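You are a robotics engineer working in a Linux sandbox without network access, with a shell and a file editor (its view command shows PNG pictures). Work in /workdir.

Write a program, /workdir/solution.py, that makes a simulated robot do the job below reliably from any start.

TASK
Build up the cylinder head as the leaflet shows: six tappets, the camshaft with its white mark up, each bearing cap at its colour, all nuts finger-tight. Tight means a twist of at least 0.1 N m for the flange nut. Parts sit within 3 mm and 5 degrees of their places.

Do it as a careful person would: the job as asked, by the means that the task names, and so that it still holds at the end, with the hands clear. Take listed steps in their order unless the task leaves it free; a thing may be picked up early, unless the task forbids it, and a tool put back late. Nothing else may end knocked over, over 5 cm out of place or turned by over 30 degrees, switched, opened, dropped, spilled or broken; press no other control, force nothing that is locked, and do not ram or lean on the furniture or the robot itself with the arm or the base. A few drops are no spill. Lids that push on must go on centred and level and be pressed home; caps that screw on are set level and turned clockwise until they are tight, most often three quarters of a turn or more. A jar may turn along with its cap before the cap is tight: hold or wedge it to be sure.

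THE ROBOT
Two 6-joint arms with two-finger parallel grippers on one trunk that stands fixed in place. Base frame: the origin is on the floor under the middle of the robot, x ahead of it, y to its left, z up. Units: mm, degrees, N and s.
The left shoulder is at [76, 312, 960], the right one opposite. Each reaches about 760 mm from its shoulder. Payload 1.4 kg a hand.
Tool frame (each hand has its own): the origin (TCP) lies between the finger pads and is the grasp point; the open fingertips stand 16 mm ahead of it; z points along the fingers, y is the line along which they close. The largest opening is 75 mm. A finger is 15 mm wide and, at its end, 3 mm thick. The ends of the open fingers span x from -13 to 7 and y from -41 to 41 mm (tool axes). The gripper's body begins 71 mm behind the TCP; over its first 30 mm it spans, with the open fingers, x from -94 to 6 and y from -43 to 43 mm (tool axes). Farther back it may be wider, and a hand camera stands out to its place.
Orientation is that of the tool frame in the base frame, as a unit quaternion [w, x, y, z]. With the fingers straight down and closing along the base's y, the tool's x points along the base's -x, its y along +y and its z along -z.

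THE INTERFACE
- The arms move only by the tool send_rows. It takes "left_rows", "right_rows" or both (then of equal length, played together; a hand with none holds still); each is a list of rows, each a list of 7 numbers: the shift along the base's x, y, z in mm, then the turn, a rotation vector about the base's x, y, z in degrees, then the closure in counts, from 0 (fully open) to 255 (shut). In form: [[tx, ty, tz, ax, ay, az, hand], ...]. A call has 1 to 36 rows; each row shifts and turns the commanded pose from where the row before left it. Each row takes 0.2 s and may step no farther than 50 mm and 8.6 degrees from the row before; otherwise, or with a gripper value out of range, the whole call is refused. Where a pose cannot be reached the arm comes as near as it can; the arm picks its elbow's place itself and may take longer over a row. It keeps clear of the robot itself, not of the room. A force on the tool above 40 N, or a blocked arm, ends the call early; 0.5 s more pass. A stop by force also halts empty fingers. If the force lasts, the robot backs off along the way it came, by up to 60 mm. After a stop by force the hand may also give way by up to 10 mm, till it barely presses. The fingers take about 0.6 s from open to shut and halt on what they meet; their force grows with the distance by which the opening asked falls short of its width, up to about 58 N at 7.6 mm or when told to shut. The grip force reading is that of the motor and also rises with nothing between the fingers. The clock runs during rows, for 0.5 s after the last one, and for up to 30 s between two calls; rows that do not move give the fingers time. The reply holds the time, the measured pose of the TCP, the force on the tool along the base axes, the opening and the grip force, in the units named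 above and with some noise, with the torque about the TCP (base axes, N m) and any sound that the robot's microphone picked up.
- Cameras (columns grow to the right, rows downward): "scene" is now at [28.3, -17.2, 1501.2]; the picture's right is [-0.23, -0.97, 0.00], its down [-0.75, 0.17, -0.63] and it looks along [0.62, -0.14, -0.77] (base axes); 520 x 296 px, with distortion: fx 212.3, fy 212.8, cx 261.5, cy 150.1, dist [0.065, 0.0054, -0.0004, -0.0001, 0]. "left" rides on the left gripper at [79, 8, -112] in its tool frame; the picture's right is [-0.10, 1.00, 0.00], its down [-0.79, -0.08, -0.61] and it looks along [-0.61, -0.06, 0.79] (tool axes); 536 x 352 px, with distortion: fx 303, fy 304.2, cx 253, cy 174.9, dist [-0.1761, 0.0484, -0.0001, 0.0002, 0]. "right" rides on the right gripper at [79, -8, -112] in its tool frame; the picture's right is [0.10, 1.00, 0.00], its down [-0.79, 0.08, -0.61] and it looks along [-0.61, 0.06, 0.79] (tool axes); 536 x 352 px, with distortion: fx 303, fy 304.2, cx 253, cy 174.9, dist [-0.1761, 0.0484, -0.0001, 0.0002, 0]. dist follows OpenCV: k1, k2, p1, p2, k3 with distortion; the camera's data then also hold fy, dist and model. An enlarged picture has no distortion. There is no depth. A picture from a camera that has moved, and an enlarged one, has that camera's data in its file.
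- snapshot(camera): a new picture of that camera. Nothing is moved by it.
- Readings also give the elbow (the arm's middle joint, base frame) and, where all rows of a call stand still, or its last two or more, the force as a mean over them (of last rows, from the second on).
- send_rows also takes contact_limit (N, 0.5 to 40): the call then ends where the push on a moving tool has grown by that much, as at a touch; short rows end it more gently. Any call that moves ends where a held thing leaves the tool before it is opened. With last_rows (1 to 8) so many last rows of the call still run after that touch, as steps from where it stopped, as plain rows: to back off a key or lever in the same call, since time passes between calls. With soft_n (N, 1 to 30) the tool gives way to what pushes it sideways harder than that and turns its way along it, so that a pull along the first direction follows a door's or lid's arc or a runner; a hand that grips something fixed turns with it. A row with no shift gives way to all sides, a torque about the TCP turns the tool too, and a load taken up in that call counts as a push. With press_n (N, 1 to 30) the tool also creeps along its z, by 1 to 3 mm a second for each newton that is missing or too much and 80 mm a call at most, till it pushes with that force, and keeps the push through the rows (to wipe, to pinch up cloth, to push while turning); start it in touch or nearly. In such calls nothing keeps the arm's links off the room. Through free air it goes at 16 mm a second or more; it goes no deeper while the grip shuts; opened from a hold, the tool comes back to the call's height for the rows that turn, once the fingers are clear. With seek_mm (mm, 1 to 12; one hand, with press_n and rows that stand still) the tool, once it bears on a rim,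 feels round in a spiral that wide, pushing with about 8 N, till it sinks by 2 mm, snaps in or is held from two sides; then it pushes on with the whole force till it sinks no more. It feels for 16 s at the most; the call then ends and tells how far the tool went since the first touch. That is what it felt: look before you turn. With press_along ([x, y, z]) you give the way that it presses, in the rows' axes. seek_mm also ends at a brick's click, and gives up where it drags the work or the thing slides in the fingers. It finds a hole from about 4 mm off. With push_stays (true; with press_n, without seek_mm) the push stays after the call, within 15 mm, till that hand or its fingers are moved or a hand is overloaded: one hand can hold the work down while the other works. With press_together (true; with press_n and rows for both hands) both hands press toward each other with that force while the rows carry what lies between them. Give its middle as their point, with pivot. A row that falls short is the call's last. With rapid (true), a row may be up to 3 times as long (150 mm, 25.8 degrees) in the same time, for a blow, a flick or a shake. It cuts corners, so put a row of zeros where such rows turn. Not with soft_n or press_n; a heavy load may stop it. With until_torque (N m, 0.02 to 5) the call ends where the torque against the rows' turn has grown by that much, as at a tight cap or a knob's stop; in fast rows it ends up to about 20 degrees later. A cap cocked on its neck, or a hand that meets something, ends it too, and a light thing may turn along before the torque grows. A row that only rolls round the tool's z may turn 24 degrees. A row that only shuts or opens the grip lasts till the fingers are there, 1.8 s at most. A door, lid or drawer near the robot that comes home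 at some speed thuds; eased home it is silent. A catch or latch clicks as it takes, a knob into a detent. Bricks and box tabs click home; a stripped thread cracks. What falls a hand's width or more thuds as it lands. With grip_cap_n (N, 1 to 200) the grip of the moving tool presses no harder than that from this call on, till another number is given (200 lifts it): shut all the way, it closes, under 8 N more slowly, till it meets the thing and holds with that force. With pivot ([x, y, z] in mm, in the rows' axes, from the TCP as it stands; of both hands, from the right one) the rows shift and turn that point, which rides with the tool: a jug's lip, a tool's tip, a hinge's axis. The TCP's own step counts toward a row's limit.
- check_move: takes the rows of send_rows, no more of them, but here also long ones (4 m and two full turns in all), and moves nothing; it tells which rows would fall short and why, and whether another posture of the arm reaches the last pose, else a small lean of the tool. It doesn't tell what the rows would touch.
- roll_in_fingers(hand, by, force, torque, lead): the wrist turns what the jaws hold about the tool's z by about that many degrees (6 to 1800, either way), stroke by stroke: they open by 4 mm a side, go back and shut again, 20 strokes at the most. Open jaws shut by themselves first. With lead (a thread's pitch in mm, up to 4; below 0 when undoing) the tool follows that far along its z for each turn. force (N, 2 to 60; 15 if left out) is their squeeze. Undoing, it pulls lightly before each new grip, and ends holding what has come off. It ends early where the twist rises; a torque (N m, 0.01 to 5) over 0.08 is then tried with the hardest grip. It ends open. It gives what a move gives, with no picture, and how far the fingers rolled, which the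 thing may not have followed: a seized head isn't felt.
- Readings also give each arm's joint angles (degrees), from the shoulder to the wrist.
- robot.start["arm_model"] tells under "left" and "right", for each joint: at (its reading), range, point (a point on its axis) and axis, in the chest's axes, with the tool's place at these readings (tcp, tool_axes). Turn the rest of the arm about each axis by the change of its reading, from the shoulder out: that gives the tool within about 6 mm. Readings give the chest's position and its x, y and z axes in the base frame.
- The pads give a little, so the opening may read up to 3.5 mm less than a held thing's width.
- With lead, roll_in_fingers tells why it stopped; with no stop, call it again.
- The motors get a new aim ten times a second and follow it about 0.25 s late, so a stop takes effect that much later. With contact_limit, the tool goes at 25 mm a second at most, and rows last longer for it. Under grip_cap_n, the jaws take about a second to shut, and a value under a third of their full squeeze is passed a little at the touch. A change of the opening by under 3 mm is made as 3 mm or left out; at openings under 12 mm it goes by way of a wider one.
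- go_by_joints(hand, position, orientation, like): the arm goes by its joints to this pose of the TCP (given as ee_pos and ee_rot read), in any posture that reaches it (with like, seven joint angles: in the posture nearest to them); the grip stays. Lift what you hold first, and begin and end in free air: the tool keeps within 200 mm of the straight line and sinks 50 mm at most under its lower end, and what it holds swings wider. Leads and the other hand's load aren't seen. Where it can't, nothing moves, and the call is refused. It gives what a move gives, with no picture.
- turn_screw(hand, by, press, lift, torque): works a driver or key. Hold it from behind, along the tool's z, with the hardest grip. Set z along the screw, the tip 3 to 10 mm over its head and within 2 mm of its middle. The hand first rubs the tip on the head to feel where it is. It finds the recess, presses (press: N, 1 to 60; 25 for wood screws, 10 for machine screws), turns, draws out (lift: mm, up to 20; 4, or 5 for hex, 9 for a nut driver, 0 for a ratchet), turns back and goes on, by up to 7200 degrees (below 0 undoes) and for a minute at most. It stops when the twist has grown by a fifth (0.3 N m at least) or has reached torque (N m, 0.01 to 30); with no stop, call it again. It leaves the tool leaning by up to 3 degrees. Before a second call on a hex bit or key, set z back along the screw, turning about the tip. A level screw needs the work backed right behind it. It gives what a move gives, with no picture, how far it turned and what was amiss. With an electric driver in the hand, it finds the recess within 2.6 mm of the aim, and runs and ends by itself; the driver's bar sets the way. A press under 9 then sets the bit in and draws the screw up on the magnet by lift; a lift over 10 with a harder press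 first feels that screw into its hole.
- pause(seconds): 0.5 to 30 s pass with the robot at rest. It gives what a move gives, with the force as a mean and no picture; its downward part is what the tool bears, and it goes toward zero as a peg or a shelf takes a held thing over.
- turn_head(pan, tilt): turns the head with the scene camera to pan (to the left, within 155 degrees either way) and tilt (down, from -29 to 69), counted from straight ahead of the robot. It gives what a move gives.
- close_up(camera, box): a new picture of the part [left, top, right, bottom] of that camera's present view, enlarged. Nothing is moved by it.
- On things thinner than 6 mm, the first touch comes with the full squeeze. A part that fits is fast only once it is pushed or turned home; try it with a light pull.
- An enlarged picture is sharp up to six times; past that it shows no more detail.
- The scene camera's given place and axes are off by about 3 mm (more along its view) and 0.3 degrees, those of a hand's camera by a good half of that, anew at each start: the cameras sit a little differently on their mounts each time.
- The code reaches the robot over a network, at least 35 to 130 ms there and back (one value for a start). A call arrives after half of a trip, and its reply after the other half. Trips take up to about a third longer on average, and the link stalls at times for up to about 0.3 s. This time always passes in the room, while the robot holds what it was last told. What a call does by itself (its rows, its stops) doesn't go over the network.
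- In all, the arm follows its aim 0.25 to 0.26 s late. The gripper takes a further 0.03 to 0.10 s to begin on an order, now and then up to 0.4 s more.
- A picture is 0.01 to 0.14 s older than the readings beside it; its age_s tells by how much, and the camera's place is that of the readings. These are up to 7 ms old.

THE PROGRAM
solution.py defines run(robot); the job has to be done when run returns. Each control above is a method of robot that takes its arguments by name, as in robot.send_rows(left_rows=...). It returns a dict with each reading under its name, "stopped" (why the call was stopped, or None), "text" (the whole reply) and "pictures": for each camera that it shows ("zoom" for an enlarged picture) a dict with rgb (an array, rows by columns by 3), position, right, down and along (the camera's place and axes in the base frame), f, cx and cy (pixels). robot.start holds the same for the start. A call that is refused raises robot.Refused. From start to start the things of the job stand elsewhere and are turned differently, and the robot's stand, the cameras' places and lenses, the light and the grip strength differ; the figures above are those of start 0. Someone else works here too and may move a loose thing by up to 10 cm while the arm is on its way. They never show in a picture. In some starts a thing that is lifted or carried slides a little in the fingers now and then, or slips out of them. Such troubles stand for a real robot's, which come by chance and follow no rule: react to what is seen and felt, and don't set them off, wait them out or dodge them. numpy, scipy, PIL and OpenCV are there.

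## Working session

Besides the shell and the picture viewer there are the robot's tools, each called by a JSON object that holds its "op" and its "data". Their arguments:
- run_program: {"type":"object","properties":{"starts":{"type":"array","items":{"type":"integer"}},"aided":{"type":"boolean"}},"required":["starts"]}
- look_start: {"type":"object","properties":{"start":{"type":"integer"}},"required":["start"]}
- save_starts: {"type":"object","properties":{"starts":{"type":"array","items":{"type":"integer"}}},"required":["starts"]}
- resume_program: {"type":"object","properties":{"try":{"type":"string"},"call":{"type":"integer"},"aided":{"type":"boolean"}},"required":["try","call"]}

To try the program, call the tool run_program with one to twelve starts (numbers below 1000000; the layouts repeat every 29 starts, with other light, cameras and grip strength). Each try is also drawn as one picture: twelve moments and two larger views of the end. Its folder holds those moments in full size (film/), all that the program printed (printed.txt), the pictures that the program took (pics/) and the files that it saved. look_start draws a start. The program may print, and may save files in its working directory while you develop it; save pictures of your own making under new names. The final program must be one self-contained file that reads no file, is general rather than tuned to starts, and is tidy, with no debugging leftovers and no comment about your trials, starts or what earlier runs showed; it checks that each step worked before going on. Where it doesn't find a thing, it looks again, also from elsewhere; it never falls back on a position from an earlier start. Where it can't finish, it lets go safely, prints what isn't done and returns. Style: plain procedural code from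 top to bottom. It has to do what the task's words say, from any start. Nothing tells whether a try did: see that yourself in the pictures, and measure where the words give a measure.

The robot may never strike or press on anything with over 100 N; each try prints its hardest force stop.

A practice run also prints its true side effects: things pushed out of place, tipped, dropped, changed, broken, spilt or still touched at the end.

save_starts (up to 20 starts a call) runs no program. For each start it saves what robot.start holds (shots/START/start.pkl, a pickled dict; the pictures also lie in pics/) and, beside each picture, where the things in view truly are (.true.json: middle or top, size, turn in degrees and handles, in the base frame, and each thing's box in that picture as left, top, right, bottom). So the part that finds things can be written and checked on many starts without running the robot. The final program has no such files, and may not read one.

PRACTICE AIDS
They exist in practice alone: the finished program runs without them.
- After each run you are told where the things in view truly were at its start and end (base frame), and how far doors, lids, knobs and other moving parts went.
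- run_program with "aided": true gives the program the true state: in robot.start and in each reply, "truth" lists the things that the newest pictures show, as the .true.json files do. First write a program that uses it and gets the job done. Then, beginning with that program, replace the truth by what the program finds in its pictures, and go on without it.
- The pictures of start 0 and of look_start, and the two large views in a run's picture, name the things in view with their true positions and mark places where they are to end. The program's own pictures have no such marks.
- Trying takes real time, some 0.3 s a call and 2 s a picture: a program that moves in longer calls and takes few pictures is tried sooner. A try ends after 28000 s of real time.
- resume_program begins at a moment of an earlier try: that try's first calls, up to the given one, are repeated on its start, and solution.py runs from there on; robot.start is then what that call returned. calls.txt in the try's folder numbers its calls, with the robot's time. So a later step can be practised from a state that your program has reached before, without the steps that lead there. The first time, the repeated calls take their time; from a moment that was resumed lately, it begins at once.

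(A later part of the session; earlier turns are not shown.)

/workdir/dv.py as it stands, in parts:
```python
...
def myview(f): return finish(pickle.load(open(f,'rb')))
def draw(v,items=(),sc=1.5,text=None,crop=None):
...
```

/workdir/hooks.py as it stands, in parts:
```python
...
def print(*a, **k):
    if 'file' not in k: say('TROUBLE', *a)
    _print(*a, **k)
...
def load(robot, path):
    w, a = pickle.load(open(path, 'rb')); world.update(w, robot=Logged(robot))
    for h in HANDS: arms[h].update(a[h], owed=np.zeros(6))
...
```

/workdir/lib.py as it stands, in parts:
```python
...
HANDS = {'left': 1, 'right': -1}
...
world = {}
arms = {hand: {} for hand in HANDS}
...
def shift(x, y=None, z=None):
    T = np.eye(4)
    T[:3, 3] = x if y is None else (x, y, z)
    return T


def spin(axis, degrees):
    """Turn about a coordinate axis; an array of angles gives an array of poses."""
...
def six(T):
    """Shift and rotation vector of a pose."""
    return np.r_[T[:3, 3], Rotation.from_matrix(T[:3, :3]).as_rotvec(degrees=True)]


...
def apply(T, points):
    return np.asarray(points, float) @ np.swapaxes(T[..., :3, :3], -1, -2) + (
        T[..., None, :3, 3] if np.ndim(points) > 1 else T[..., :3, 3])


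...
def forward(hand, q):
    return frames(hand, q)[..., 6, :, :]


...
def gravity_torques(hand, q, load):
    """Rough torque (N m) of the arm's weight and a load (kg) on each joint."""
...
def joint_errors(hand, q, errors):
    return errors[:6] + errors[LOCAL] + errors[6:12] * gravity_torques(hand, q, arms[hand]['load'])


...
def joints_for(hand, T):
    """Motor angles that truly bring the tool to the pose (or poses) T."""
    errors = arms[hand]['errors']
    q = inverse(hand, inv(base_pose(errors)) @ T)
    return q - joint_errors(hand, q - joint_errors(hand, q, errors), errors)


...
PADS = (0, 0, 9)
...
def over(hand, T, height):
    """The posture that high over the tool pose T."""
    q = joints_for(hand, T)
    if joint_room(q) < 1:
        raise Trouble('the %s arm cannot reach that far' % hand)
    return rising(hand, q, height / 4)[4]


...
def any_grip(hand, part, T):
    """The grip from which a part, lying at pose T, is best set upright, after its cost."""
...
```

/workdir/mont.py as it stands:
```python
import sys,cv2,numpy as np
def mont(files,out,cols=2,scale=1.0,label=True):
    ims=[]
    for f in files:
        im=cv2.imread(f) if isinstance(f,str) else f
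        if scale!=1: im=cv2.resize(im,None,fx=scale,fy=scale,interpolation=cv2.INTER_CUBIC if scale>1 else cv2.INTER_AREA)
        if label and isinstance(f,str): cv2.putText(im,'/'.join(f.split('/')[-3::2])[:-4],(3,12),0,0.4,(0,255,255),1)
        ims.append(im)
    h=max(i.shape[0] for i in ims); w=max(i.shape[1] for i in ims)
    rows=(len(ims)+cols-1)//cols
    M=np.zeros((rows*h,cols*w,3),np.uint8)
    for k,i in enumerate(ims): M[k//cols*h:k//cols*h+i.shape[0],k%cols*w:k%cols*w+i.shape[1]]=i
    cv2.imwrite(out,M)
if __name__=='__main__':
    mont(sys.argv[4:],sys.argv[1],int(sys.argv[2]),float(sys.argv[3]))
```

```bash
cd /workdir; cat src/5b_parts.py
```

```text
def corners(solid, margin=0):
    x, y, a, b, r, bottom, top = solid
    return list(itertools.product((x - a - r - margin, x + a + r + margin), (y - b - r - margin, y + b + r + margin), (bottom, top + margin)))


def grid_of(xs, ys, z):
    return np.stack(np.meshgrid(xs, ys, [z], indexing='ij'), -1)[:, :, 0]


def bar(view, T, solids):
    for solid in solids:
        blot(view, apply(T, corners(solid, 2.5)))


def bar_known(view):
    """Bars all that is known to stand about, but for the head."""
    for name in {'leaflet', 'cradle'} & set(world['fixtures']):
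        if name == 'leaflet' or 'camshaft' not in missing():
            bar(view, *world['fixtures'][name])
    for part in world['parts']:
        bar(view, *bulk(part))
    return view


def is_barred(view, point):
    return sample(view['barred'], project(view, point)[None, None]).any()


def behind_head(point, eye):
    return not len(in_sight(np.array([point]), eye, [(-54, -128, TABLE, 54, 128, 0)]))


def find_leaflet():
    """Finds the leaflet by the pale border of its sheet."""
    view = take('scene', (220, 0, 20), 1000)
    bar(view, np.eye(4), HEAD_SOLIDS)
    white, grid = view['rgb'].min(2), grid_of(np.arange(90, 330, 3), np.arange(-300, 300, 3), TABLE)
    up = (LEAFLET[0] - LEAFLET[1]) / 304
    pairs = [((0, y, 0) + 5 * up, (-9, y, 0)) for y in range(-200, 201, 25)]
    pairs += [(k * up + (0, 204 * s, 0), k * up + (0, 220 * s, 0)) for k in range(10, 280, 30) for s in (-1, 1)]
    guesses = []
    for yaw in range(-24, 25, 3):
        inside, outside = (np.array([sample(white, project(view, grid + apply(spin(2, yaw), point))) for point in side]) for side in zip(*pairs))
        score = np.clip(inside - outside, -0.1, 0.15).mean(0)
        guesses.append((score.max(), shift(grid.reshape(-1, 3)[score.argmax()]) @ spin(2, yaw)))
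    T, _, support = fit([view], leaflet_model, max(guesses, key=lambda guess: guess[0])[1], spread(9, 9, 1, 0.3, 0.3, 3), blurs=(8, 5, 3, 2))
    if support > 0.4:
        world['fixtures']['leaflet'] = (T, LEAFLET_SOLIDS)


FRONT_EDGE = -282
TABLE_GRID = grid_of(np.arange(FRONT_EDGE, 340, 1.5), np.arange(-580, 580, 1.5), TABLE + 10)


def mapped(view, image, grid):
    """An image of a view at the points of a grid, and which of them it shows."""
    uv = project(view, grid)
    inside = (uv > 1).all(2) & (uv < np.array(view['barred'].shape[::-1]) - 2).all(2)
    return sample(image, uv), inside & (apply(inv(view['pose']), grid)[..., 2] > 60) & (sample(view['barred'], uv) == 0)


def table_map(view):
    """A view of the table as from above: the log of its colours over those of the wood round about."""
    colours, inside = mapped(view, view['rgb'], TABLE_GRID)
    colours[~inside] = np.median(colours[inside], 0) if inside.any() else 0
    wood = cv2.medianBlur((colours * 255).astype(np.uint8), 61) / np.float32(255)
    return np.log((colours + 0.03) / (wood + 0.03)) * inside[..., None]


def peaks(score, least, apart, grid=TABLE_GRID):
    """Places on a grid where a score is highest round about."""
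    tops = (score == cv2.dilate(score, np.ones((apart, apart)))) & (score > least)
    return sorted(zip(score[tops], grid[tops]), key=lambda peak: -peak[0])[:12]


def standing(view, point, height):
    """Where a thing stands whose point at this height shows at a point of the table grid."""
    eye = view['pose'][:3, 3]
    return shift(eye + (point - eye) * (TABLE + height - eye[2]) / (point[2] - eye[2]) - (0, 0, height))


def hints(view):
    """Guesses at parts, by colour: the score, the name, and poses to try."""
    r, g, b = np.moveaxis(table_map(view), -1, 0)
    steel = np.clip((b - r) / 0.25, 0, 1)
    brass = np.clip(np.maximum(g - b - 0.1, -(r + g) / 2 - 0.5) / 0.4, 0, 1) * (b - r < 0.3)
    blurred = lambda image, mm: cv2.GaussianBlur(image, (0, 0), mm / 1.5)
    found = [(score, 'tappet', [standing(view, at, 15)]) for score, at in peaks(blurred(steel, 7), 0.25, 15)]
    found += [(score, 'nut', [standing(view, at, 6) @ spin(2, turn) for turn in (0, 20, 40)]) for score, at in peaks(blurred(brass, 4), 0.2, 11)]
    marks = {'red': np.minimum(r - g - 0.4, r - b - 0.2), 'yellow': np.minimum(g - b - 0.5, g + 0.1), 'blue': b - r - 0.9}
    for colour, lead in marks.items():
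        for score, at in peaks(blurred(np.clip(lead / 0.3, 0, 1), 4), 0.3, 31):
            found.append((score, colour + ' cap', [standing(view, at, 18) @ spin(2, turn) for turn in range(0, 180, 12)]))
    shaft = np.zeros((165, 165), np.float32)
    shaft[76:89] = 1 / (13 * 165)
    shaft[62:68] = shaft[97:103] = -0.5 / (12 * 165)
    small = cv2.resize(steel, None, fx=1 / 3, fy=1 / 3, interpolation=cv2.INTER_AREA)
    best = (0,)
    for turn in range(0, 180, 4):
        kernel = cv2.resize(cv2.warpAffine(shaft, cv2.getRotationMatrix2D((82, 82), turn, 1), shaft.shape), (55, 55), interpolation=cv2.INTER_AREA)
        score = cv2.filter2D(small, -1, 9 * kernel, borderType=cv2.BORDER_CONSTANT)
        i, j = np.unravel_index(score.argmax(), score.shape)
        best = max(best, (score.max(), turn, 3 * i, 3 * j))
    if best[0] > 0.3:
        T = standing(view, TABLE_GRID[best[2] + 1, best[3] + 1], 38) @ shift(0, 0, 35)
        found.append((best[0], 'camshaft', [T @ spin(2, best[1] + end) @ shift(0, -14, 0) for end in (0, 180)]))
    return found


def level_at(points):
    """The height of the deck, the plate or the table at these places."""
    x, y = np.abs(points[..., 0]), np.abs(points[..., 1])
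    return np.where((x < 54) & (y < 128), 0, np.where((x < 70) & (y < 160), PLATE, TABLE))


def changes(view, first):
    """Guesses at fallen parts, by where a view shows edges that the first one from there did not."""
    now, then = (cv2.morphologyEx(each['smooth'], cv2.MORPH_GRADIENT, np.ones((3, 3))).max(2) for each in (view, first))
    view, ground = bar_known(dict(view, barred=0 * view['barred'])), TABLE_GRID.copy()
    ground[..., 2] = level_at(ground) + 10
    fresh = np.maximum(now - cv2.dilate(then, np.ones((3, 3))), 0) * (view['barred'] == 0)
    score, inside = mapped(view, cv2.GaussianBlur(fresh, (0, 0), 5), ground)
    return [(score, at, view, first) for score, at in peaks(score * inside, 0.008, 21, ground) if not behind_head(at, view['pose'][:3, 3])]


def support_in(view, model, T):
    return fit([view], model, T, 1e-6 * np.eye(6), blurs=(1,))[2]


def misses_at(kind, T):
    """How often a hand has failed to find or to grip a part there."""
    return sum(np.linalg.norm((apply(tool, PADS) - middle(kind, T))[:2]) < 14 for _, tool in world['failures'])


def lie_of(kind, view, at, within):
    """The likeliest pose of a small part that lies somehow on a level face near a point of it, and its support."""
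    model, fits = KINDS[kind]['model'], []
    for rest in rests(kind):
        start = shift(at) @ rest
        doubt = spread(within, within, 2, 3, 3, 10, about=start) + spread(0, 0, 0, 0, 0, 20 * (kind == 'nut'))
        fits += [fit([view], model, start, doubt, T, (4, 2.5, 1.5, 1)) for T in likely_places(view, model, start, within, 2)]
    shown = [len(outline_in(view, model, T)[0]) / len(model(apply(inv(T), view['pose'][:3, 3]))) for T, _, _ in fits]
    return max([(T, support * min(1, 1.4 * share)) for (T, _, support), share in zip(fits, shown)], key=lambda result: result[1], default=(None, 0))


def leaning(view, T, heights):
    """The pose of a camshaft that shows where pose T would, but has its ends at these heights over the table."""
    tail, wheel = (standing(view, end, height)[:3, 3] + (0, 0, height) for end, height in zip(apply(T, [(0, -122, 0), (0, 139, 0)]), heights))
    pitch = np.degrees(np.arcsin((heights[1] - heights[0]) / 261))
    return shift((tail + wheel) / 2) @ spin(2, bearing(wheel, tail[:2]) - 90) @ spin(0, pitch) @ shift(0, -8, 0)


def any_roll(views, poses, within):
    """The likeliest pose of a camshaft that lies near one of the poses, rolled in any way, and its support."""
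    fits = [find(views, camshaft_model, T @ roll, spread(within, within, 10, 5, 15, 4, about=roll), within, count=2, blurs=(5, 3, 1.7, 1))
            for T in poses for roll in spin(1, np.arange(0, 360, 30))]
    T, _, support = max(fits, key=lambda result: result[2])
    return T, support


def end_for_end(view, T, expected):
    """A tappet's pose T or its reverse. Where an end shows, the closed one looks even and the hollow one has a pin in a ring of shade."""
    eye = apply(inv(T), view['pose'][:3, 3])
    end, reverse = 24 * (eye[2] > 12), T[:3, 2] @ expected[:3, 2] < 0
    if abs(eye[2] - 12) - 12 > 0.25 * np.linalg.norm(eye):
        rings = np.array([project(view, apply(T, arc((0, 0, end), radius, 24)[:, :3])) for radius in (1.5, 5, 7, 9)])
        shade = np.log(sample(view['rgb'], rings).mean(2) + 0.03)
        hollow = np.median(np.abs(shade[0] - shade[1])) > 0.35
        if hollow or shade.std() < 0.2:
            reverse = hollow == (end > 0)
    return T @ shift(0, 0, 24) @ spin(0, 180) if reverse else T


def missing():
    """The names of the parts that the job needs and that are not accounted for."""
    return list(Counter(name for name, _ in STEPS) - Counter(part['name'] for part in world['parts']))


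def find_fallen(name, guesses):
    """Adds a part that lies in any way at one of the guesses: a score, a point, a view and, if there is one, an earlier view."""
    kind, tried, found = kind_of(name), [], []
    model = KINDS[kind]['model']
    for _, at, view, first in sorted(guesses, key=lambda guess: -guess[0]):
        if len(tried) == 5 or is_barred(bar_known(view), at) or any(np.linalg.norm(at - other) < 15 for other in tried):
            continue
        tried.append(at)
        T, support = lie_of(kind, bar_known(take(view['camera'], at, 130)), (*at[:2], level_at(at)), 26 if kind == 'cap' else 12)
        if support > (0.36 if first else 0.48) and T[0, 3] > FRONT_EDGE + 10 and misses_at(kind, T) < 3:
            gain = support_in(view, model, T) - support_in(first, model, T) if first else 1
            if gain > 0.12:
                found.append((support + gain, T))
    if found:
        world['parts'].append(dict(name=name, kind=kind, pose=max(found, key=lambda result: result[0])[1], state='loose'))


def find_shaft_on_head():
    """Adds a camshaft that has fallen across the head."""
    poses = [shift(x, 0, 32) @ spin(2, turn) for x in (0, -45) for turn in (-24, -8, 8, 24)]
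    T, support = any_roll([take('scene', (0, 0, 0), 450)], poses, 30)
    if support > 0.5:
        world['parts'].append(dict(name='camshaft', kind='camshaft', pose=T, state='loose'))


def recognise(views):
    """Adds the parts that the views show standing on the table, large ones first, none within another. Returns the guesses."""
    for view in views:
        bar(view, np.eye(4), HEAD_SOLIDS)
    guesses, wanted = [(*hint, view) for view in views for hint in hints(bar_known(view))], missing()
    for _, name, tries, view in sorted(guesses, key=lambda guess: (list(KINDS).index(kind_of(guess[1])), -guess[0])):
        kind = kind_of(name)
        if is_barred(view, middle(kind, tries[0])) or name not in (wanted if kind in ROUND else missing()):
            continue
        model, within = KINDS[kind]['model'], 25 if kind == 'camshaft' else 5
        fits = [fit([view], model, T, spread(within, within, 0.5, 0.3, 0.3, KINDS[kind]['askew'] or 0.01), likely)
                for T in tries for likely in likely_places(view, model, T, within, 2)]
        T, _, support = max(fits, key=lambda result: result[2], default=(None, None, 0))
        if kind == 'camshaft' and (support < 0.55 or 'cradle' in world['fixtures']):
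            fallen, better = any_roll([view], [leaning(view, T, heights) for T in tries for heights in ((14, 27), (12, 113), (100, 27))], 30)
            T, support = (fallen, better) if better > support + 0.05 else (T, support)
        if support > 0.42 and (kind == 'camshaft' or T[0, 3] > FRONT_EDGE + 8 and misses_at(kind, T) < 3
                               and clearance(T[None, None, :3, 3], obstacles())[0] > 5):
            world['parts'].append(dict(name=name, kind=kind, pose=T, state='loose'))
            if kind == 'camshaft':
                world['fixtures'].setdefault('cradle', (shift(*T[:2, 3], TABLE) @ spin(2, heading(T)), CRADLE_SOLIDS))
            for other in views:
                bar_known(other)
    return guesses


def survey():
    """Looks over the table with the scene camera and lists the loose parts anew."""
    world['parts'] = fitted()
    find_leaflet()
    views = [take('scene', (x, y, TABLE), 600) for x in (-140, 160) for y in (-300, 0, 300)]
    recognise(views)
    firsts = world.setdefault('first views', views)
    for name in missing():
        if name != 'camshaft':
            find_fallen(name, [guess for pair in zip(views, firsts) for guess in changes(*pair)])
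        elif 'cradle' in world['fixtures']:
            find_shaft_on_head()


def view_of_head():
    return take('scene', (0, 10, 10), 340)


def past_posts(view):
    """A view from the robot's side with the near posts and studs barred."""
    view = dict(view, barred=0 * view['barred'])
    for solid in HEAD_SOLIDS:
        if solid[0] == -STUD_X:
            blot(view, corners(solid, 0.7))
    return view


def newly_at(name, place, before, after):
    """The part that has come to a place on the head between two views, if there is one."""
    kind = kind_of(name)
    model, seat, mouth = (KINDS[kind][key] for key in ('model', 'seat', 'mouth'))
    if kind == 'tappet':
        model, before, after = tappet_top_model, past_posts(before), past_posts(after)
    doubt = spread(1, 2, 2, 1, 5, 1) if kind == 'camshaft' else spread(0.5, 0.5, 2, 2, 4, 20 if kind == 'nut' else 1)
    turns = {'nut': turns_of(kind), 'camshaft': spin(1, np.arange(0, 360, 20))}.get(kind, [np.eye(4)])
    fits = [fit([after], model, shift(*place, z) @ turn, doubt) for z in np.arange(seat, mouth + 3, 2) for turn in turns]
    for T, _, support in sorted(fits, key=lambda result: -result[2]):
        if T[2, 3] > seat - 4 and support > max(0.42, support_in(before, model, T) + 0.12):
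            return dict(name=name, kind=kind, pose=T, state='loose', place=place)
```

```bash
cd /workdir; C=260 N=120 ./py lg.py 059_start225 36 66 c | grep -v nudge; cat src/4_models.py | sed -n 1,231p
```

```text
36 go_by_joints {hand: right position: [230.0 -500.0 1020.0] like: [-43.063199613778956 5.095881924320244 0.0 90.15111536111877 84.75300271456098 90.0 -43.063199613778956] orientation: [3.964989296528032e-17 0.0 1.0 -3.584193712702023e-17]} t 39.8 ([230.8 -498
[36] STEP blue cap (0 -80) 39.8 
[37] route ===== blue cap [201. -231.] -> [0. 0.] right az 20 tilt 55 via [-172. 5.] cost 30 RESCUE 
[37] route ===== blue cap [201. -231.] -> [0. -80.] right az 20 tilt 55 via [-172. 5.] cost 65 
38 {right_rows: 19} t 46.2 ([732.9 -229.8 808.5] [7.2 0.2 -0.9] [-0.01 0.09 0.02] 74.9 0.1 [4 78 0 28 26 78 -10]) [stops so far: 1 stopped in row 19 (right hand): the arm was blocked; the commanded pose is now the measured one] 
39 go_by_joints {hand: right position: [734.1714168647187 -225.13323923982813 810.543000425896] like: [3.703630971020331 76.73060397743606 0.0 31.63183443737612 23.112247834033642 76.70074707769851 -9.535127367328858] orientation: [0.41299757431305756 -0.15165
40 pause {seconds: 4} t 51.6 [stops so far: 1] 
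41 pause {seconds: 0.5} t 52.7 [stops so far: 1] 
42 {right_rows: 5} t 54.3 ([720.1 -231.9 760.8] [-8.1 -0.7 1.2] [-0.01 0.04 -0.01] 74.9 0.0 [3 78 0 38 19 77 -10]) [stops so far: 1] 
[43] lie_of cap 43 [201. -231. -88.] 0.46 177 
[43] look_at True 0.42 [203.46 -235.38 -77.32] lean 1 
44 {right_rows: 5} t 58.7 ([728.3 -236.2 766.1] [-8.9 -1.0 1.9] [0.02 0.04 0.07] 74.9 0.1 [3 78 0 39 16 79 -10]) [stops so far: 1] 
[45] TROUBLE At the blue cap: the blue cap is not where it was 
46 {right_rows: 1} t 59.7 ([728.4 -236.3 766.2] [-7.0 0.1 1.1] [0.0 0.08 0.03] 74.9 0.0 [3 78 0 39 16 79 -10]) [stops so far: 1] 
[46] set_fingers 74.9 
47 {right_rows: 5} t 61.3 ([730.1 -235.6 812.9] [4.7 0.5 -2.7] [0.0 -0.05 -0.02] 74.9 0.0 [3 74 0 36 22 79 -10]) [stops so far: 1] 
48 {right_rows: 19} t 65.7 ([223.4 -495.2 1014.3] [-1.0 1.5 -2.4] [0.02 -0.03 -0.02] 74.9 0.1 [-43 5 0 92 85 90 -44]) [stops so far: 1] 
49 pause {seconds: 0.5} t 66.8 [stops so far: 1] 
50 pause {seconds: 0.5} t 67.9 [stops so far: 1] 
51 go_by_joints {hand: right position: [230.0 -500.0 1020.0] like: [-43.063199613778956 5.095881924320244 0.0 90.15111536111877 84.75300271456098 90.0 -43.063199613778956] orientation: [3.964989296528032e-17 0.0 1.0 -3.584193712702023e-17]} t 68.7 ([225.3 -496
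[52] newly_at None 
[59] recognise {camshaft: [] cap: [[201 -231]] tappet: [] nut: []} [207. 73. 4.] 
[59] route ===== blue cap [201. -231.] -> [0. 0.] right az 20 tilt 55 via [-172. 5.] cost 40 RESCUE 
[59] route ===== blue cap [201. -231.] -> [0. -80.] right az 20 tilt 55 via [-172. 5.] cost 75 
60 {right_rows: 19} t 77.8 ([724.5 -227.4 783.1] [8.5 0.4 -2.1] [-0.02 0.04 -0.02] 74.9 0.0 [4 81 0 27 28 77 -10]) [stops so far: 2 stopped in row 19 (right hand): the arm was blocked; the commanded pose is now the measured one] 
61 go_by_joints {hand: right position: [734.0473482213506 -225.25371941632162 810.9389731565168] like: [3.6829422869933968 76.58662856487858 0.0 31.846090673593643 23.02681912695787 76.64489567139323 -9.571733901583544] orientation: [0.41315852862187963 -0.151
62 pause {seconds: 4} t 83.2 [stops so far: 2] 
63 pause {seconds: 0.5} t 84.3 [stops so far: 2] 
64 {right_rows: 5} t 85.9 ([724.6 -230.3 769.1] [-5.5 -0.6 0.7] [0.0 0.09 -0.02] 74.9 0.1 [4 78 0 37 18 77 -10]) [stops so far: 2] 
[65] lie_of cap 65 [201. -231. -88.] 0.59 1 
[65] look_at True 0.69 [215.49 -233.75 -86.36] lean 0 cpu 3 
[65] TROUBLE At the blue cap: the right arm cannot reach that far 
66 {right_rows: 1} t 89.7 ([725.2 -230.4 769.7] [-6.4 -0.2 0.8] [0.04 0.05 -0.02] 74.9 0.1 [4 78 0 37 18 77 -10]) [stops so far: 2] 
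[66] set_fingers 74.9 


# ---------------------------------------------------------------- the things' shapes

BEARINGS = {'red': 80, 'yellow': 0, 'blue': -80}
BORES = (100, 60, 20, -20, -60, -100)
STUD_X, STUD_TOP, POST_TOP = 24, 57.25, 25.9
# Sections of a finger: z, back x, front x, thickness.
FINGER = ((15, -5.4, 6, 3), (4, -15.2, 6, 4.1), (-6, -24.1, 6, 5.9), (-14, -31.3, 6, 8.2), (-28, -43.7, 6.5, 13.9),
          (-50, -62, 8, 22), (-70, -80, 8, 26))


def head_model(eye):
    edges, boxes = [], [(-50, -127, -62, 50, 127, -1.5)]
    for y in BEARINGS.values():
        edges += [rectangle((-52.64, y - 9.05, 4.87), (-46, y + 9.05, 4.87), 3),
                  rectangle((-33.33, y - 6.92, 9.27), (-33.33, y + 6.92, 23.43), 2.5)]
        boxes.append((-15, y - 6, 0, 15, y + 6, 16))
        for s in (-1, 1):
            stud = (s * STUD_X, y)
            edges += [flanks(stud, 3.89, 28, 55, eye, 8),
                      arc((*stud, STUD_TOP), 2.85, 6, bearing(eye, stud) + 180, 160),
                      rectangle((s * 15.2, y - 8.93, POST_TOP), (s * 33, y + 8.93, POST_TOP), 4.3)]
            edges += [segment((s * x, y + side, 2), (s * x, y + side, 25), 4) for x in (15.2, 32.9) for side in (-8.55, 8.55)]
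            boxes += [(s * 15, y - 8.8, 0, s * 33, y + 8.8, POST_TOP), (s * STUD_X - 3, y - 3, 0, s * STUD_X + 3, y + 3, 56)]
        port = [arc((0, 9.22 * s, 0), 13, 6, 90 * s, 175) for s in (-1, 1)]
        port += [segment((13 * s, -9.22 * s, 0), (13 * s, 9.22 * s, 0), 5) for s in (-1, 1)]
        port = moved(shift(-55.74, y, -40.1) @ spin(1, 90), np.vstack(port))
        port[:, 0] += 3.45 * ((np.cross(port[:, 3:], (1, 0, 0)) * (eye - port[:, :3])).sum(1) < 0)
        edges.append(port)
    for y in BORES:
        near, steep = bearing(eye, (0, y)), eye[2] > np.hypot(eye[0], eye[1] - y)
        edges += [arc((0, y, 0), 13.18, 16, near + 180, 180),
                  arc((0, y, 0), 13.18, 12, near, 160) if steep else arc((0, y, 1), 14.2, 10, near, 90)]
    plate = rectangle((-69.74, -159.56, -82.3), (69.74, 159.56, -82.3), 13)
    plate[:, 2] -= 5.7 * ((np.cross(plate[:, 3:], (0, 0, 1)) * (eye - plate[:, :3])).sum(1) > 0)
    for s in (-1, 1):
        edges += [arc((57.9 * s, y, -81.3), 7.81, 10) for y in (-147.8, 147.8)]
        edges += [segment((50.64 * s, y, -60), (50.64 * s, y, -12), 6) for y in (-127.74, 127.74)]
        edges += [segment((-44, 127.9 * s, z), (44, 127.9 * s, z), 10) for z in (0, -62.7)]
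        edges.append(rectangle((45.34 * s, -127.9, 4.53), (53.83 * s, 127.9, 4.53), 11))
        boxes.append((45.4 * s, -127.9, -4, 53.7 * s, 127.9, 4.3))
    edges = [in_sight(np.vstack(edges + [plate]), eye, boxes + fitted_boxes())]
    for part in fitted():
        if part['kind'] not in ROUND:
            own = moved(part['pose'], KINDS[part['kind']]['model'](apply(inv(part['pose']), eye)))
            edges.append(in_sight(own[::3], eye, boxes + fitted_boxes(part)))
    return np.vstack(edges)


def fingers_model(eye):
    """The outline of the wide open fingers, in the tool's frame."""
    lines = (((6.37, 2.83, 14), (7, 8.26, -18), 14), ((7, 11.42, -23), (7, 20.64, -45), 8), ((6.37, 2.83, 14.93), (6.37, 0, 14.93), 3),
             ((6.37, 0, 14.93), (-5, 0, 14.93), 6), ((-7.5, 0.1, 12), (-16.5, -0.05, 1), 8))
    return np.vstack([segment(*((x, s * (OPEN / 2 + y), z) for x, y, z in (a, b)), n) for a, b, n in lines for s in (-1, 1)])


LEAFLET = np.array([(152, 211.5, 263), (0, 211.5, 0), (0, -211.5, 0), (152, -211.5, 263)])


def leaflet_model(eye):
    """The leaning sheet, from the middle of its foot."""
    return polyline([*LEAFLET, LEAFLET[0]], 10)


def tappet_top_model(eye):
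    """As much of a tappet as stands out of its bore."""
    near = bearing(eye)
    return np.vstack([arc((0, 0, 23.3), 12.95, 12, near, 140), arc((0, 0, 24), 12.2, 48, near), flanks((0, 0), 12.95, 14, 22, eye, 4)])


def tappet_model(eye):
    near = bearing(eye)
    edges = [arc((0, 0, 23.3), 12.95, 12, near, 140), arc((0, 0, 0.8), 12.95, 14, near, 150), flanks((0, 0), 12.95, 2, 12, eye, 6)]
    edges += [arc((0, 0, 24), 12.2, 48, near)] * int(eye[2] > 24) + [arc((0, 0, 0), 12.2, 48, near)] * int(eye[2] < 0)
    return np.vstack(edges + [flanks((0, 0), 12.95, 12, 22, eye, 6)] * int(eye[2] < 16))


def nut_model(eye):
    """A flange nut, its flats square to x."""
    near = bearing(eye)
    edges = [arc((0, 0, 0.28), 8.5, 20, near, 190), arc((0, 0, 1.4), 8.5, 10, near, 120)]
    if eye[2] > 11:
        edges += [arc((0, 0, 11), 6.22, 24, near), arc((0, 0, 11), 4.34, 24, near)]
    if eye[2] < 0:
        edges += [arc((0, 0, 0.1), 8.4, 18, near + 180, 170), arc((0, 0, 0), 4.34, 24, near)]
    for turn in range(0, 360, 60):
        if abs(wrap(turn + 30 - near)) < 115:
            edges.append(moved(spin(2, turn + 30), segment((7.55, 0, 3), (7.55, 0, 9.5), 4)))
        if abs(wrap(turn - near)) < 75:
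            edges += [moved(spin(2, turn), segment((6.5, -3.75, z), (6.5, 3.75, z), 4)) for z in (2.6, 10.7)[:1 + int(eye[2] < 11)]]
    return past_disc(np.vstack(edges), eye, 8.4, 0, 1.4)


def cap_model(eye):
    """A bearing cap, its length along x."""
    level = 0.17 * np.hypot(*eye[:2])
    faces = [18] * int(eye[2] - 18 > level) + [0] * int(eye[2] < -level)
    edges = [rectangle((-14.65, -5.26, 18.2), (14.65, 5.26, 18.2), 1.5)] * (18 in faces)
    for s in (-1, 1):
        edges.append(moved(shift(0, 6 * s, 0) @ spin(0, 90), arc((0, 0, 0), 11.6, 10, 90, 170)))
        for z in faces:
            edges += [arc((STUD_X * s, 0, z), 4.31, 16), segment(((14.9 if z else 11.6) * s, -6, z), ((14.9 if z else 11.6) * s, 6, z), 6)]
        if 18 not in faces and s * eye[1] > abs(eye[0]):
            edges.append(segment((-14, 6 * s, 18), (14, 6 * s, 18), 14))
        if faces or s * eye[0] > 0:
            edges += [segment((x * s, -7, z), (x * s, 7, z), 10) for x, z in ((32.8, 18), (33.1, 0.2))]
        edges += [segment((17 * s, y, z), (31 * s, y, z), 6) for y in (-9.1, 9.1) for z in (0.2, 18)]
        for x, y in itertools.product((-7, 7), repeat=2):
            sides = flanks((STUD_X * s + x, y), 2.1, 2, 16, eye, 4 if faces else 14)
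            edges.append(sides[((sides[:, :2] - (STUD_X * s + x, y)) * (x, y) > -1).all(1)])
    return in_sight(np.vstack(edges), eye, [(-33, -9.3, 0, -15, 9.3, 18), (15, -9.3, 0, 33, 9.3, 18), (-15, -6, 0, 15, 6, 18)])


def camshaft_model(eye):
    """The camshaft along y, white mark up. It is drawn standing on end and then laid down."""
    lying = spin(0, -90)
    eye = apply(inv(lying), eye)
    lobe = np.vstack([arc((0, 0, 0), 14.75, 14, 180, 253), arc((14.6, 0, 0), 6.04, 4, 0, 107),
                      segment((8.8, -11.85, 0), (18.2, -4.85, 0), 4), segment((18.2, 4.85, 0), (8.8, 11.85, 0), 4)])
    tooth = polyline([(23.9, -3.07, 0), (27.4, 0, 0), (23.9, 3.07, 0)], 9)
    teeth = np.vstack([moved(spin(2, 360 / 22 * k - 90), tooth) for k in range(1, 22)])
    discs = [(moved(spin(2, nose), lobe), 14.75, y - 5.55, y + 5.55) for y, nose in zip(BORES, np.repeat((-90, 150, 30), 2))]
    discs += [(arc((0, 0, 0), r, 20), r, a, b) for r, a, b in ((13, 6.6, 9.4), (13, -9.4, -6.6), (16, 133, 149), (11, -122, 140))]
    discs.append((teeth, 24, 136.2, 142))
    edges = [flanks((0, 0), 11, -122, 133, eye, 60), rectangle((-3.55, -28.3, 135.6), (3.55, -28.3, 142.5), 1.7)]
    edges += [segment((x, -28.3, z), (x, -17, z), 5) for x in (-3.55, 3.55) for z in (135.6, 142.5)]
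    for rim, _, low, high in discs:
        front = (np.cross(rim[:, 3:], (0, 0, 1)) * (eye - rim[:, :3])).sum(1) > 0
        edges += [moved(shift(0, 0, z), rim[front | (s * (eye[2] - z) > 0)]) for z, s in ((low, -1), (high, 1))]
    edges = in_sight(np.vstack(edges), eye, [(-3.55, -28.3, 135.6, 3.55, -14, 142.5)])
    for _, radius, low, high in discs:
        edges = past_disc(edges, eye, radius, low, high)
    return moved(lying, edges)


# A solid is an upright block with rounded corners: x, y, half length, half width, radius, bottom, top.
HEAD_SOLIDS = [(0, 0, 54, 128, 0, TABLE, 0), (0, 0, 70, 160, 0, TABLE, PLATE)] + [
    (58 * s, y, 0, 0, 8, TABLE, PLATE + 7) for s in (-1, 1) for y in (-148, 148)] + [
    (49.6 * s, 0, 4.3, 128, 0, 0, 4.6) for s in (-1, 1)] + [
    (x * s, y, *shape) for y in BEARINGS.values() for s in (-1, 1) for x, *shape in (
        (STUD_X, 0, 0, 3.9, 0, STUD_TOP), (STUD_X, 8.9, 8.9, 0, 0, POST_TOP), (12, 3, 6, 0, 0, POST_TOP), (4.5, 4.5, 6, 0, 0, 18))]
LEAFLET_SOLIDS = [(100 + 0.29 * z, 0, 100 - 0.29 * z, 213, 0, 0, z + 11) for z in range(0, 263, 11)]
CRADLE_SOLIDS = [(0, 0, 22, 100, 0, 0, 9), (0, 80, 22, 6, 0, 0, 34), (0, -80, 22, 6, 0, 0, 34)]
ROBOT_SOLIDS = [(0, 0, 172, 500, 0, 0, 860), (60, 300, 0, 0, 60, 0, 1000), (60, -300, 0, 0, 60, 0, 1000)]
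# askew: doubt about a found part's turn; width: where it is gripped; opening, squeeze: of the fingers, to take it;
# mouth, seat: its height as it starts into its place, and in it; hover: how far over the mouth it is lined up;
# slack: how well, along and about each axis; sway: how hard it is worked in along x and y.
KINDS = {
    'camshaft': dict(model=camshaft_model, askew=2, width=22, opening=56, squeeze=200, kg=0.8,
                     mouth=33, seat=26, hover=8, slack=(1.5, 0.6, 4, 0.8, 1.5, 1), sway=(0.7, 3.3),
                     solids=[(0, 6, 9, 128, 0, -11, 11), (0, 141, 16, 8, 0, -16, 16)]
                     + [(0, 139, a, 3.5, 0, -b, b) for a, b in ((27.5, 14), (23.5, 23.5), (14, 28.5))]
                     + [(0, y, 12, 1.5, 0, -13, 13) for y in (-8, 8)]
                     + [(x, y, 15, 5.6, 0, -16, top) for y, x, top in zip(BORES, (0, 0, -2, -2, 2, 2), (21, 21, 15, 15, 15, 15))]),
    'cap': dict(model=cap_model, askew=6, width=12, opening=40, squeeze=40, kg=0.04,
                mouth=STUD_TOP, seat=26.3, hover=5, slack=(0.6, 0.6, 3, 2.5, 2.5, 1.2), sway=(1, 1),
                solids=[(0, 0, 15, 6, 0, 0, 18), (24, 0, 9, 9, 0, 0, 18), (-24, 0, 9, 9, 0, 0, 18)]),
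    'tappet': dict(model=tappet_model, askew=0, width=26, opening=48, squeeze=40, kg=0.05,
                   mouth=0, seat=-11.6, hover=5, slack=(0.6, 0.6, 3, 2.5, 2.5, 15), sway=(1, 1),
                   solids=[(0, 0, 0, 0, 13, 0, 24)]),
    'nut': dict(model=nut_model, askew=20, width=13, opening=34, squeeze=40, kg=0.01,
                mouth=STUD_TOP, seat=44.1, hover=5, slack=(0.6, 0.6, 3, 2.5, 2.5, 15), sway=(1, 1),
                solids=[(0, 0, 0, 0, 7, 0, 11), (0, 0, 0, 0, 8.5, 0, 3)]),
}
ROUND = ('tappet', 'nut')
PADS = (0, 0, 9)


def kind_of(name):
    return name.split()[-1]


def turns_of(kind):
    askew = KINDS[kind]['askew']
    return [spin(2, turn) for turn in ((0, -askew, askew) if askew else (0,))]


def middle(kind, T):
    return apply(T, (0, 20, 0) if kind == 'camshaft' else (0, 0, KINDS[kind]['solids'][0][6] / 2))


def fitted():
    return [part for part in world['parts'] if part['state'] == 'fitted']


def fitted_boxes(without=None):
    """Boxes round the parts that already sit on the head."""
    return [(*(part['pose'][:3, 3] + (x - a - r, y - b - r, bottom)), *(part['pose'][:3, 3] + (x + a + r, y + b + r, top)))
            for part in fitted() if part is not without for x, y, a, b, r, bottom, top in KINDS[part['kind']]['solids']]


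def hulls(kind, margin=0.0):
    """For each solid of a part, points on its outline."""
    return [np.vstack([arc((x + i * a, y + j * b, z), r + margin, 12 if r else 4)[:, :3]
                       for i in (-1, 1) for j in (-1, 1) for z in (bottom - margin, top + margin)])
            for x, y, a, b, r, bottom, top in KINDS[kind]['solids']]


def hull(kind):
    return np.vstack(hulls(kind))


def rests(kind):
    """The ways in which a small part may lie on a level face, its middle over the origin."""
    ways = []
    for tipped in (0, 101 if kind == 'nut' else 90, 180):
        T = spin(0, tipped) @ shift(-middle(kind, np.eye(4)))
        turns = range(0, 360, 15) if tipped % 180 else {'tappet': (0,), 'nut': (0, 20, 40), 'cap': range(0, 180, 12)}[kind]
        ways += [shift(0, 0, -apply(T, hull(kind))[:, 2].min()) @ spin(2, turn) @ T for turn in turns]
    return ways


SHAFT_ON_TABLE = shift(0, 0, 20.3) @ spin(0, 3)


def stands(part):
    return lean(part['pose']) < 12


def floor_of(kind, T):
    return apply(T, hull(kind))[:, 2].min()


def bulk(part):
    """A part's pose and solids; a block round it if it is not upright."""
    if stands(part):
        return part['pose'], KINDS[part['kind']]['solids']
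    points = apply(part['pose'], hull(part['kind']))
    (x, y), (length, width), turn = cv2.minAreaRect(points[:, :2].astype(np.float32))
    return shift(x, y, 0) @ spin(2, turn), [(0, 0, length / 2, width / 2, 0, points[:, 2].min(), points[:, 2].max())]
```

```bash
cd /workdir; cat dv.py; cat tmp/t13.py; cat > tmp/t20.py <<'E'
from dv import *
w,a=pickle.load(open('runs/059_start225/states/0036.pkl','rb')); world.update(w)
for h in HANDS: arms[h].update(a[h])
np.set_printoptions(precision=2,suppress=True,linewidth=200)
p=world['parts'][0]; print(six(p['pose']))
print(arms['right']['errors'])
print(np.sqrt(np.diag(arms['right']['doubt'])))
c,g=any_grip('right',p,p['pose']); T=p['pose']@g
print(c,six(T),apply(g,PADS),joints_for('right',T), over('right',T,30))
q=joints_for('right',T); print(forward('right',q)[:3,3], joint_errors('right',q,arms['right']['errors']), gravity_torques('right',q,0))
E
./py tmp/t20.py
```

```text
import sys; sys.path.insert(0,'/workdir')
import lib; from lib import *
import json,pickle,glob
from mont import mont
np.set_printoptions(precision=2,suppress=True,linewidth=200)
def finish(v):
    v['rgb']=np.asarray(v['rgb'],'f4')/255; v['smooth']=cv2.GaussianBlur(np.sqrt(v['rgb']),(0,0),.7); H,W=v['rgb'].shape[:2]
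    v['barred']=np.unpackbits(v['barred'])[:H*W].reshape(H,W) if 'barred' in v else np.zeros((H,W),'u1'); return v
def oldview(f):
    j=json.load(open(f+'.json')); return finish(dict(camera='scene',f=j['f'],centre=np.array([j['cx'],j['cy']]),rgb=cv2.imread(f+'.png')[:,:,::-1],pose=camera_in_base(j)))
def myview(f): return finish(pickle.load(open(f,'rb')))
def draw(v,items=(),sc=1.5,text=None,crop=None):
    im=cv2.resize((v['rgb'][:,:,::-1]*255).astype('u1'),None,fx=sc,fy=sc,interpolation=cv2.INTER_CUBIC); pts=[]
    for k,(model,T) in enumerate(items):
        uv=outline_in(v,model,T)[1] if callable(model) else project(v,apply(T,model)); pts.append(uv)
        for u in uv: cv2.circle(im,tuple(np.clip((u+.5)*sc*16-8,-1e6,1e6).astype(int)),14,[(0,255,0),(255,0,255),(0,0,255),(255,255,0)][k%4],-1,cv2.LINE_AA,4)
    if crop: im=cv2.getRectSubPix(im,crop,tuple(((pts[0].max(0)+pts[0].min(0))/2*sc).astype(float)))
    if v['camera']!='scene': im=im[::-1,::-1].copy()
    if text is not None: cv2.putText(im,str(text),(4,16),0,.5,(0,255,255),1)
    return im
def truths(s):
    T={}
    for c in ['scene','left','right']:
        for t in json.load(open(f'/workdir/shots/{s%29}/pics/000_{c}.true.json'))['things']: T[(t['name'],tuple(t['centre']))]=t
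    return list(T.values())
def bundle(items,make,g,doubt,stages=((2.5,1.5),(1.5,1),(1,),(1,),(1,)),reg=.05,fixed=()):
    """items: list of [views,start,T]; make(g,item)->model. Refines the params g."""
    keys=[k for k in g if k not in fixed]
    for blurs in stages:
        N=np.eye(len(keys))*reg; rhs=np.zeros(len(keys)); sups=[]
        for it in items:
            model=make(g,it); it[2],cov,sup=fit(it[0],model,it[1],doubt,it[2],blurs); T=it[2]; sups.append(sup); A=[];B=[];b=[];blur=blurs[-1]
            for v in it[0]:
                M=inv(v['pose'])@T; eye=inv(M)[:3,3]; E=model(eye); pts,uv,n=outline_in(v,model,T)
                if len(pts)<4: continue
                idx=np.abs(E[None,:,:3]-pts[:,None]).sum(2).argmin(1); dP=[]
                for k in keys:
                    E2=make({**g,k:g[k]+1e-4},it)(eye); dP.append((E2[idx,:3]-pts)/1e-4 if len(E2)==len(E) else 0*pts)
                off,w=edges_near(v,uv,n,int(2*blur+1.5)); vo=w*np.exp(-.5*(off/blur)**2); r=off[np.arange(len(off)),vo.argmax(1)]; sw=np.sqrt(vo.max(1))[:,None]/blur
                seen=apply(M,pts); sl=np.c_[n,-(n*seen[:,:2]).sum(1)/seen[:,2]]*v['f']/seen[:,2:]@M[:3,:3]
                A.append(np.c_[sl,np.radians(np.cross(pts,sl))]*sw); B.append(np.einsum('kij,ij->ik',np.clip(dP,-50,50),sl)*sw); b.append(r*sw[:,0])
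            if not A: continue
            L=np.linalg.cholesky(inv(doubt)).T
            A=np.vstack(A+[L]);B=np.vstack(B+[np.zeros((6,len(keys)))]);b=np.concatenate(b+[-L@six(inv(it[1])@T)]); Q=np.linalg.qr(A)[0]; B=B-Q@(Q.T@B); N+=B.T@B; rhs+=B.T@b
        for k,x in zip(keys,np.linalg.solve(N,rhs)): g[k]+=x
    print({k:round(float(x),2) for k,x in g.items()},'support',np.round(sups,2))
    return g
world.update(parts=[],fixtures={},misses=[],failures=[])
def view7(n):
    v=pickle.load(open('/workdir/runs/007_start16/my/%03d.pkl'%n,'rb'))
    return finish(dict(camera=v['cam'],f=v['f'],centre=np.array([v['cx'],v['cy']]),rgb=v['rgb'],pose=camera_in_base(v),n=n))
from dv import *
run='runs/048_start189'
w,a=pickle.load(open(run+'/states/1322.pkl','rb')); world.update(w)
for h in HANDS: arms[h].update(a[h])
p=[p for p in world['parts'] if p['state']=='loose'][0]; T=p['pose']; ar=obstacles(p)
tips=np.arange(10,56,9)
for h in HANDS:
    for az in range(-45,46,15):
        poses=shift(*apply(T,(0,0,3))[:2],0)@spin(2,az)@np.array([pinch(2.5,t) for t in tips])
        print(h,az,joint_room(joints_for(h,poses)).round(),hand_room(h,poses,34,ar,4).round(1),hand_room(h,poses,24,ar,4).round(1))
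[ 201.12 -231.02  -88.      0.02    0.    109.52]
[ -0.68  -1.1   -2.3   -4.61  -1.15   0.19  -0.     0.07   0.13   0.27   0.55   0.5  -29.68  -0.35 -10.29  -0.    -0.51  -0.21   0.12   0.15  -0.05   0.03  -0.02  -0.05  -0.    -0.     0.     0.
   0.     0.  ]
[0.52 0.71 0.67 0.83 0.43 0.51 0.01 0.03 0.04 0.15 0.3  0.3  3.03 3.85 4.83 0.37 0.38 0.37 0.39 0.39 0.4  0.21 0.19 0.25 0.06 0.06 0.08 0.1  0.1  0.1 ]
30.249967986395944 [ 194.02 -233.54  -66.16  -21.26  123.56   11.07] [ 0.    0.16 16.68] [  3.42  81.8   35.41  15.27  77.42 -10.14] [  3.42  78.58  35.06  18.82  77.42 -10.14]
[ 730.01 -231.27  746.34] [-0.68 -0.16 -1.55 -4.29 -1.11  0.19] [ 0.   13.94  5.99  1.18  0.08 -0.  ]
```

```bash
cd /workdir; cat tmp/v.py; cat > tmp/t21.py <<'E'
from dv import *
ims=[]
for n,P in ((43,[203.46,-235.38,-77.32]),(65,[215.49,-233.75,-86.36]),(84,[215.19,-233.28,-85.45])):
    v=myview('runs/059_start225/my/%04d.pkl'%n); print(n,six(v['pose']),v['pose'][:3,2],v['f'],v['q'])
    ims.append(draw(v,[(cap_model,shift(P)@spin(2,109.5))],sc=1.0,text=n))
cv2.imwrite('tmp/a.png',np.hstack([cv2.resize(i,(520,int(520*i.shape[0]/i.shape[1]))) for i in ims]))
E
./py tmp/t21.py
```

```text
from dv import *
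import sys
run=glob.glob('runs/%s*'%sys.argv[1])[0]; ns=[int(a) for a in sys.argv[3:]]; cols=int(sys.argv[2])
have=sorted(int(f[-8:-4]) for f in glob.glob(run+'/my/*.pkl'))
ns=[min(have,key=lambda k:abs(k-n)) for n in ns]
mont([draw(myview(run+"/my/%04d.pkl"%n),(),min(1.3,3/cols),n) for n in ns],'tmp/a.png',cols)
43 [  54.22 -287.05  -46.37   53.07   86.57   83.37] [0.92 0.39 0.01] 794.5 [  3.48  78.29  37.92  18.62  77.5  -10.09]
65 [  58.21 -285.43  -40.48   51.98   85.79   83.91] [0.92 0.39 0.03] 748.7 [  3.63  77.97  37.32  18.34  77.43 -10.11]
84 [  56.7  -288.47  -38.22   52.34   85.79   84.  ] [0.92 0.39 0.03] 766.6 [  3.28  77.2   38.32  18.32  77.06 -10.11]
```

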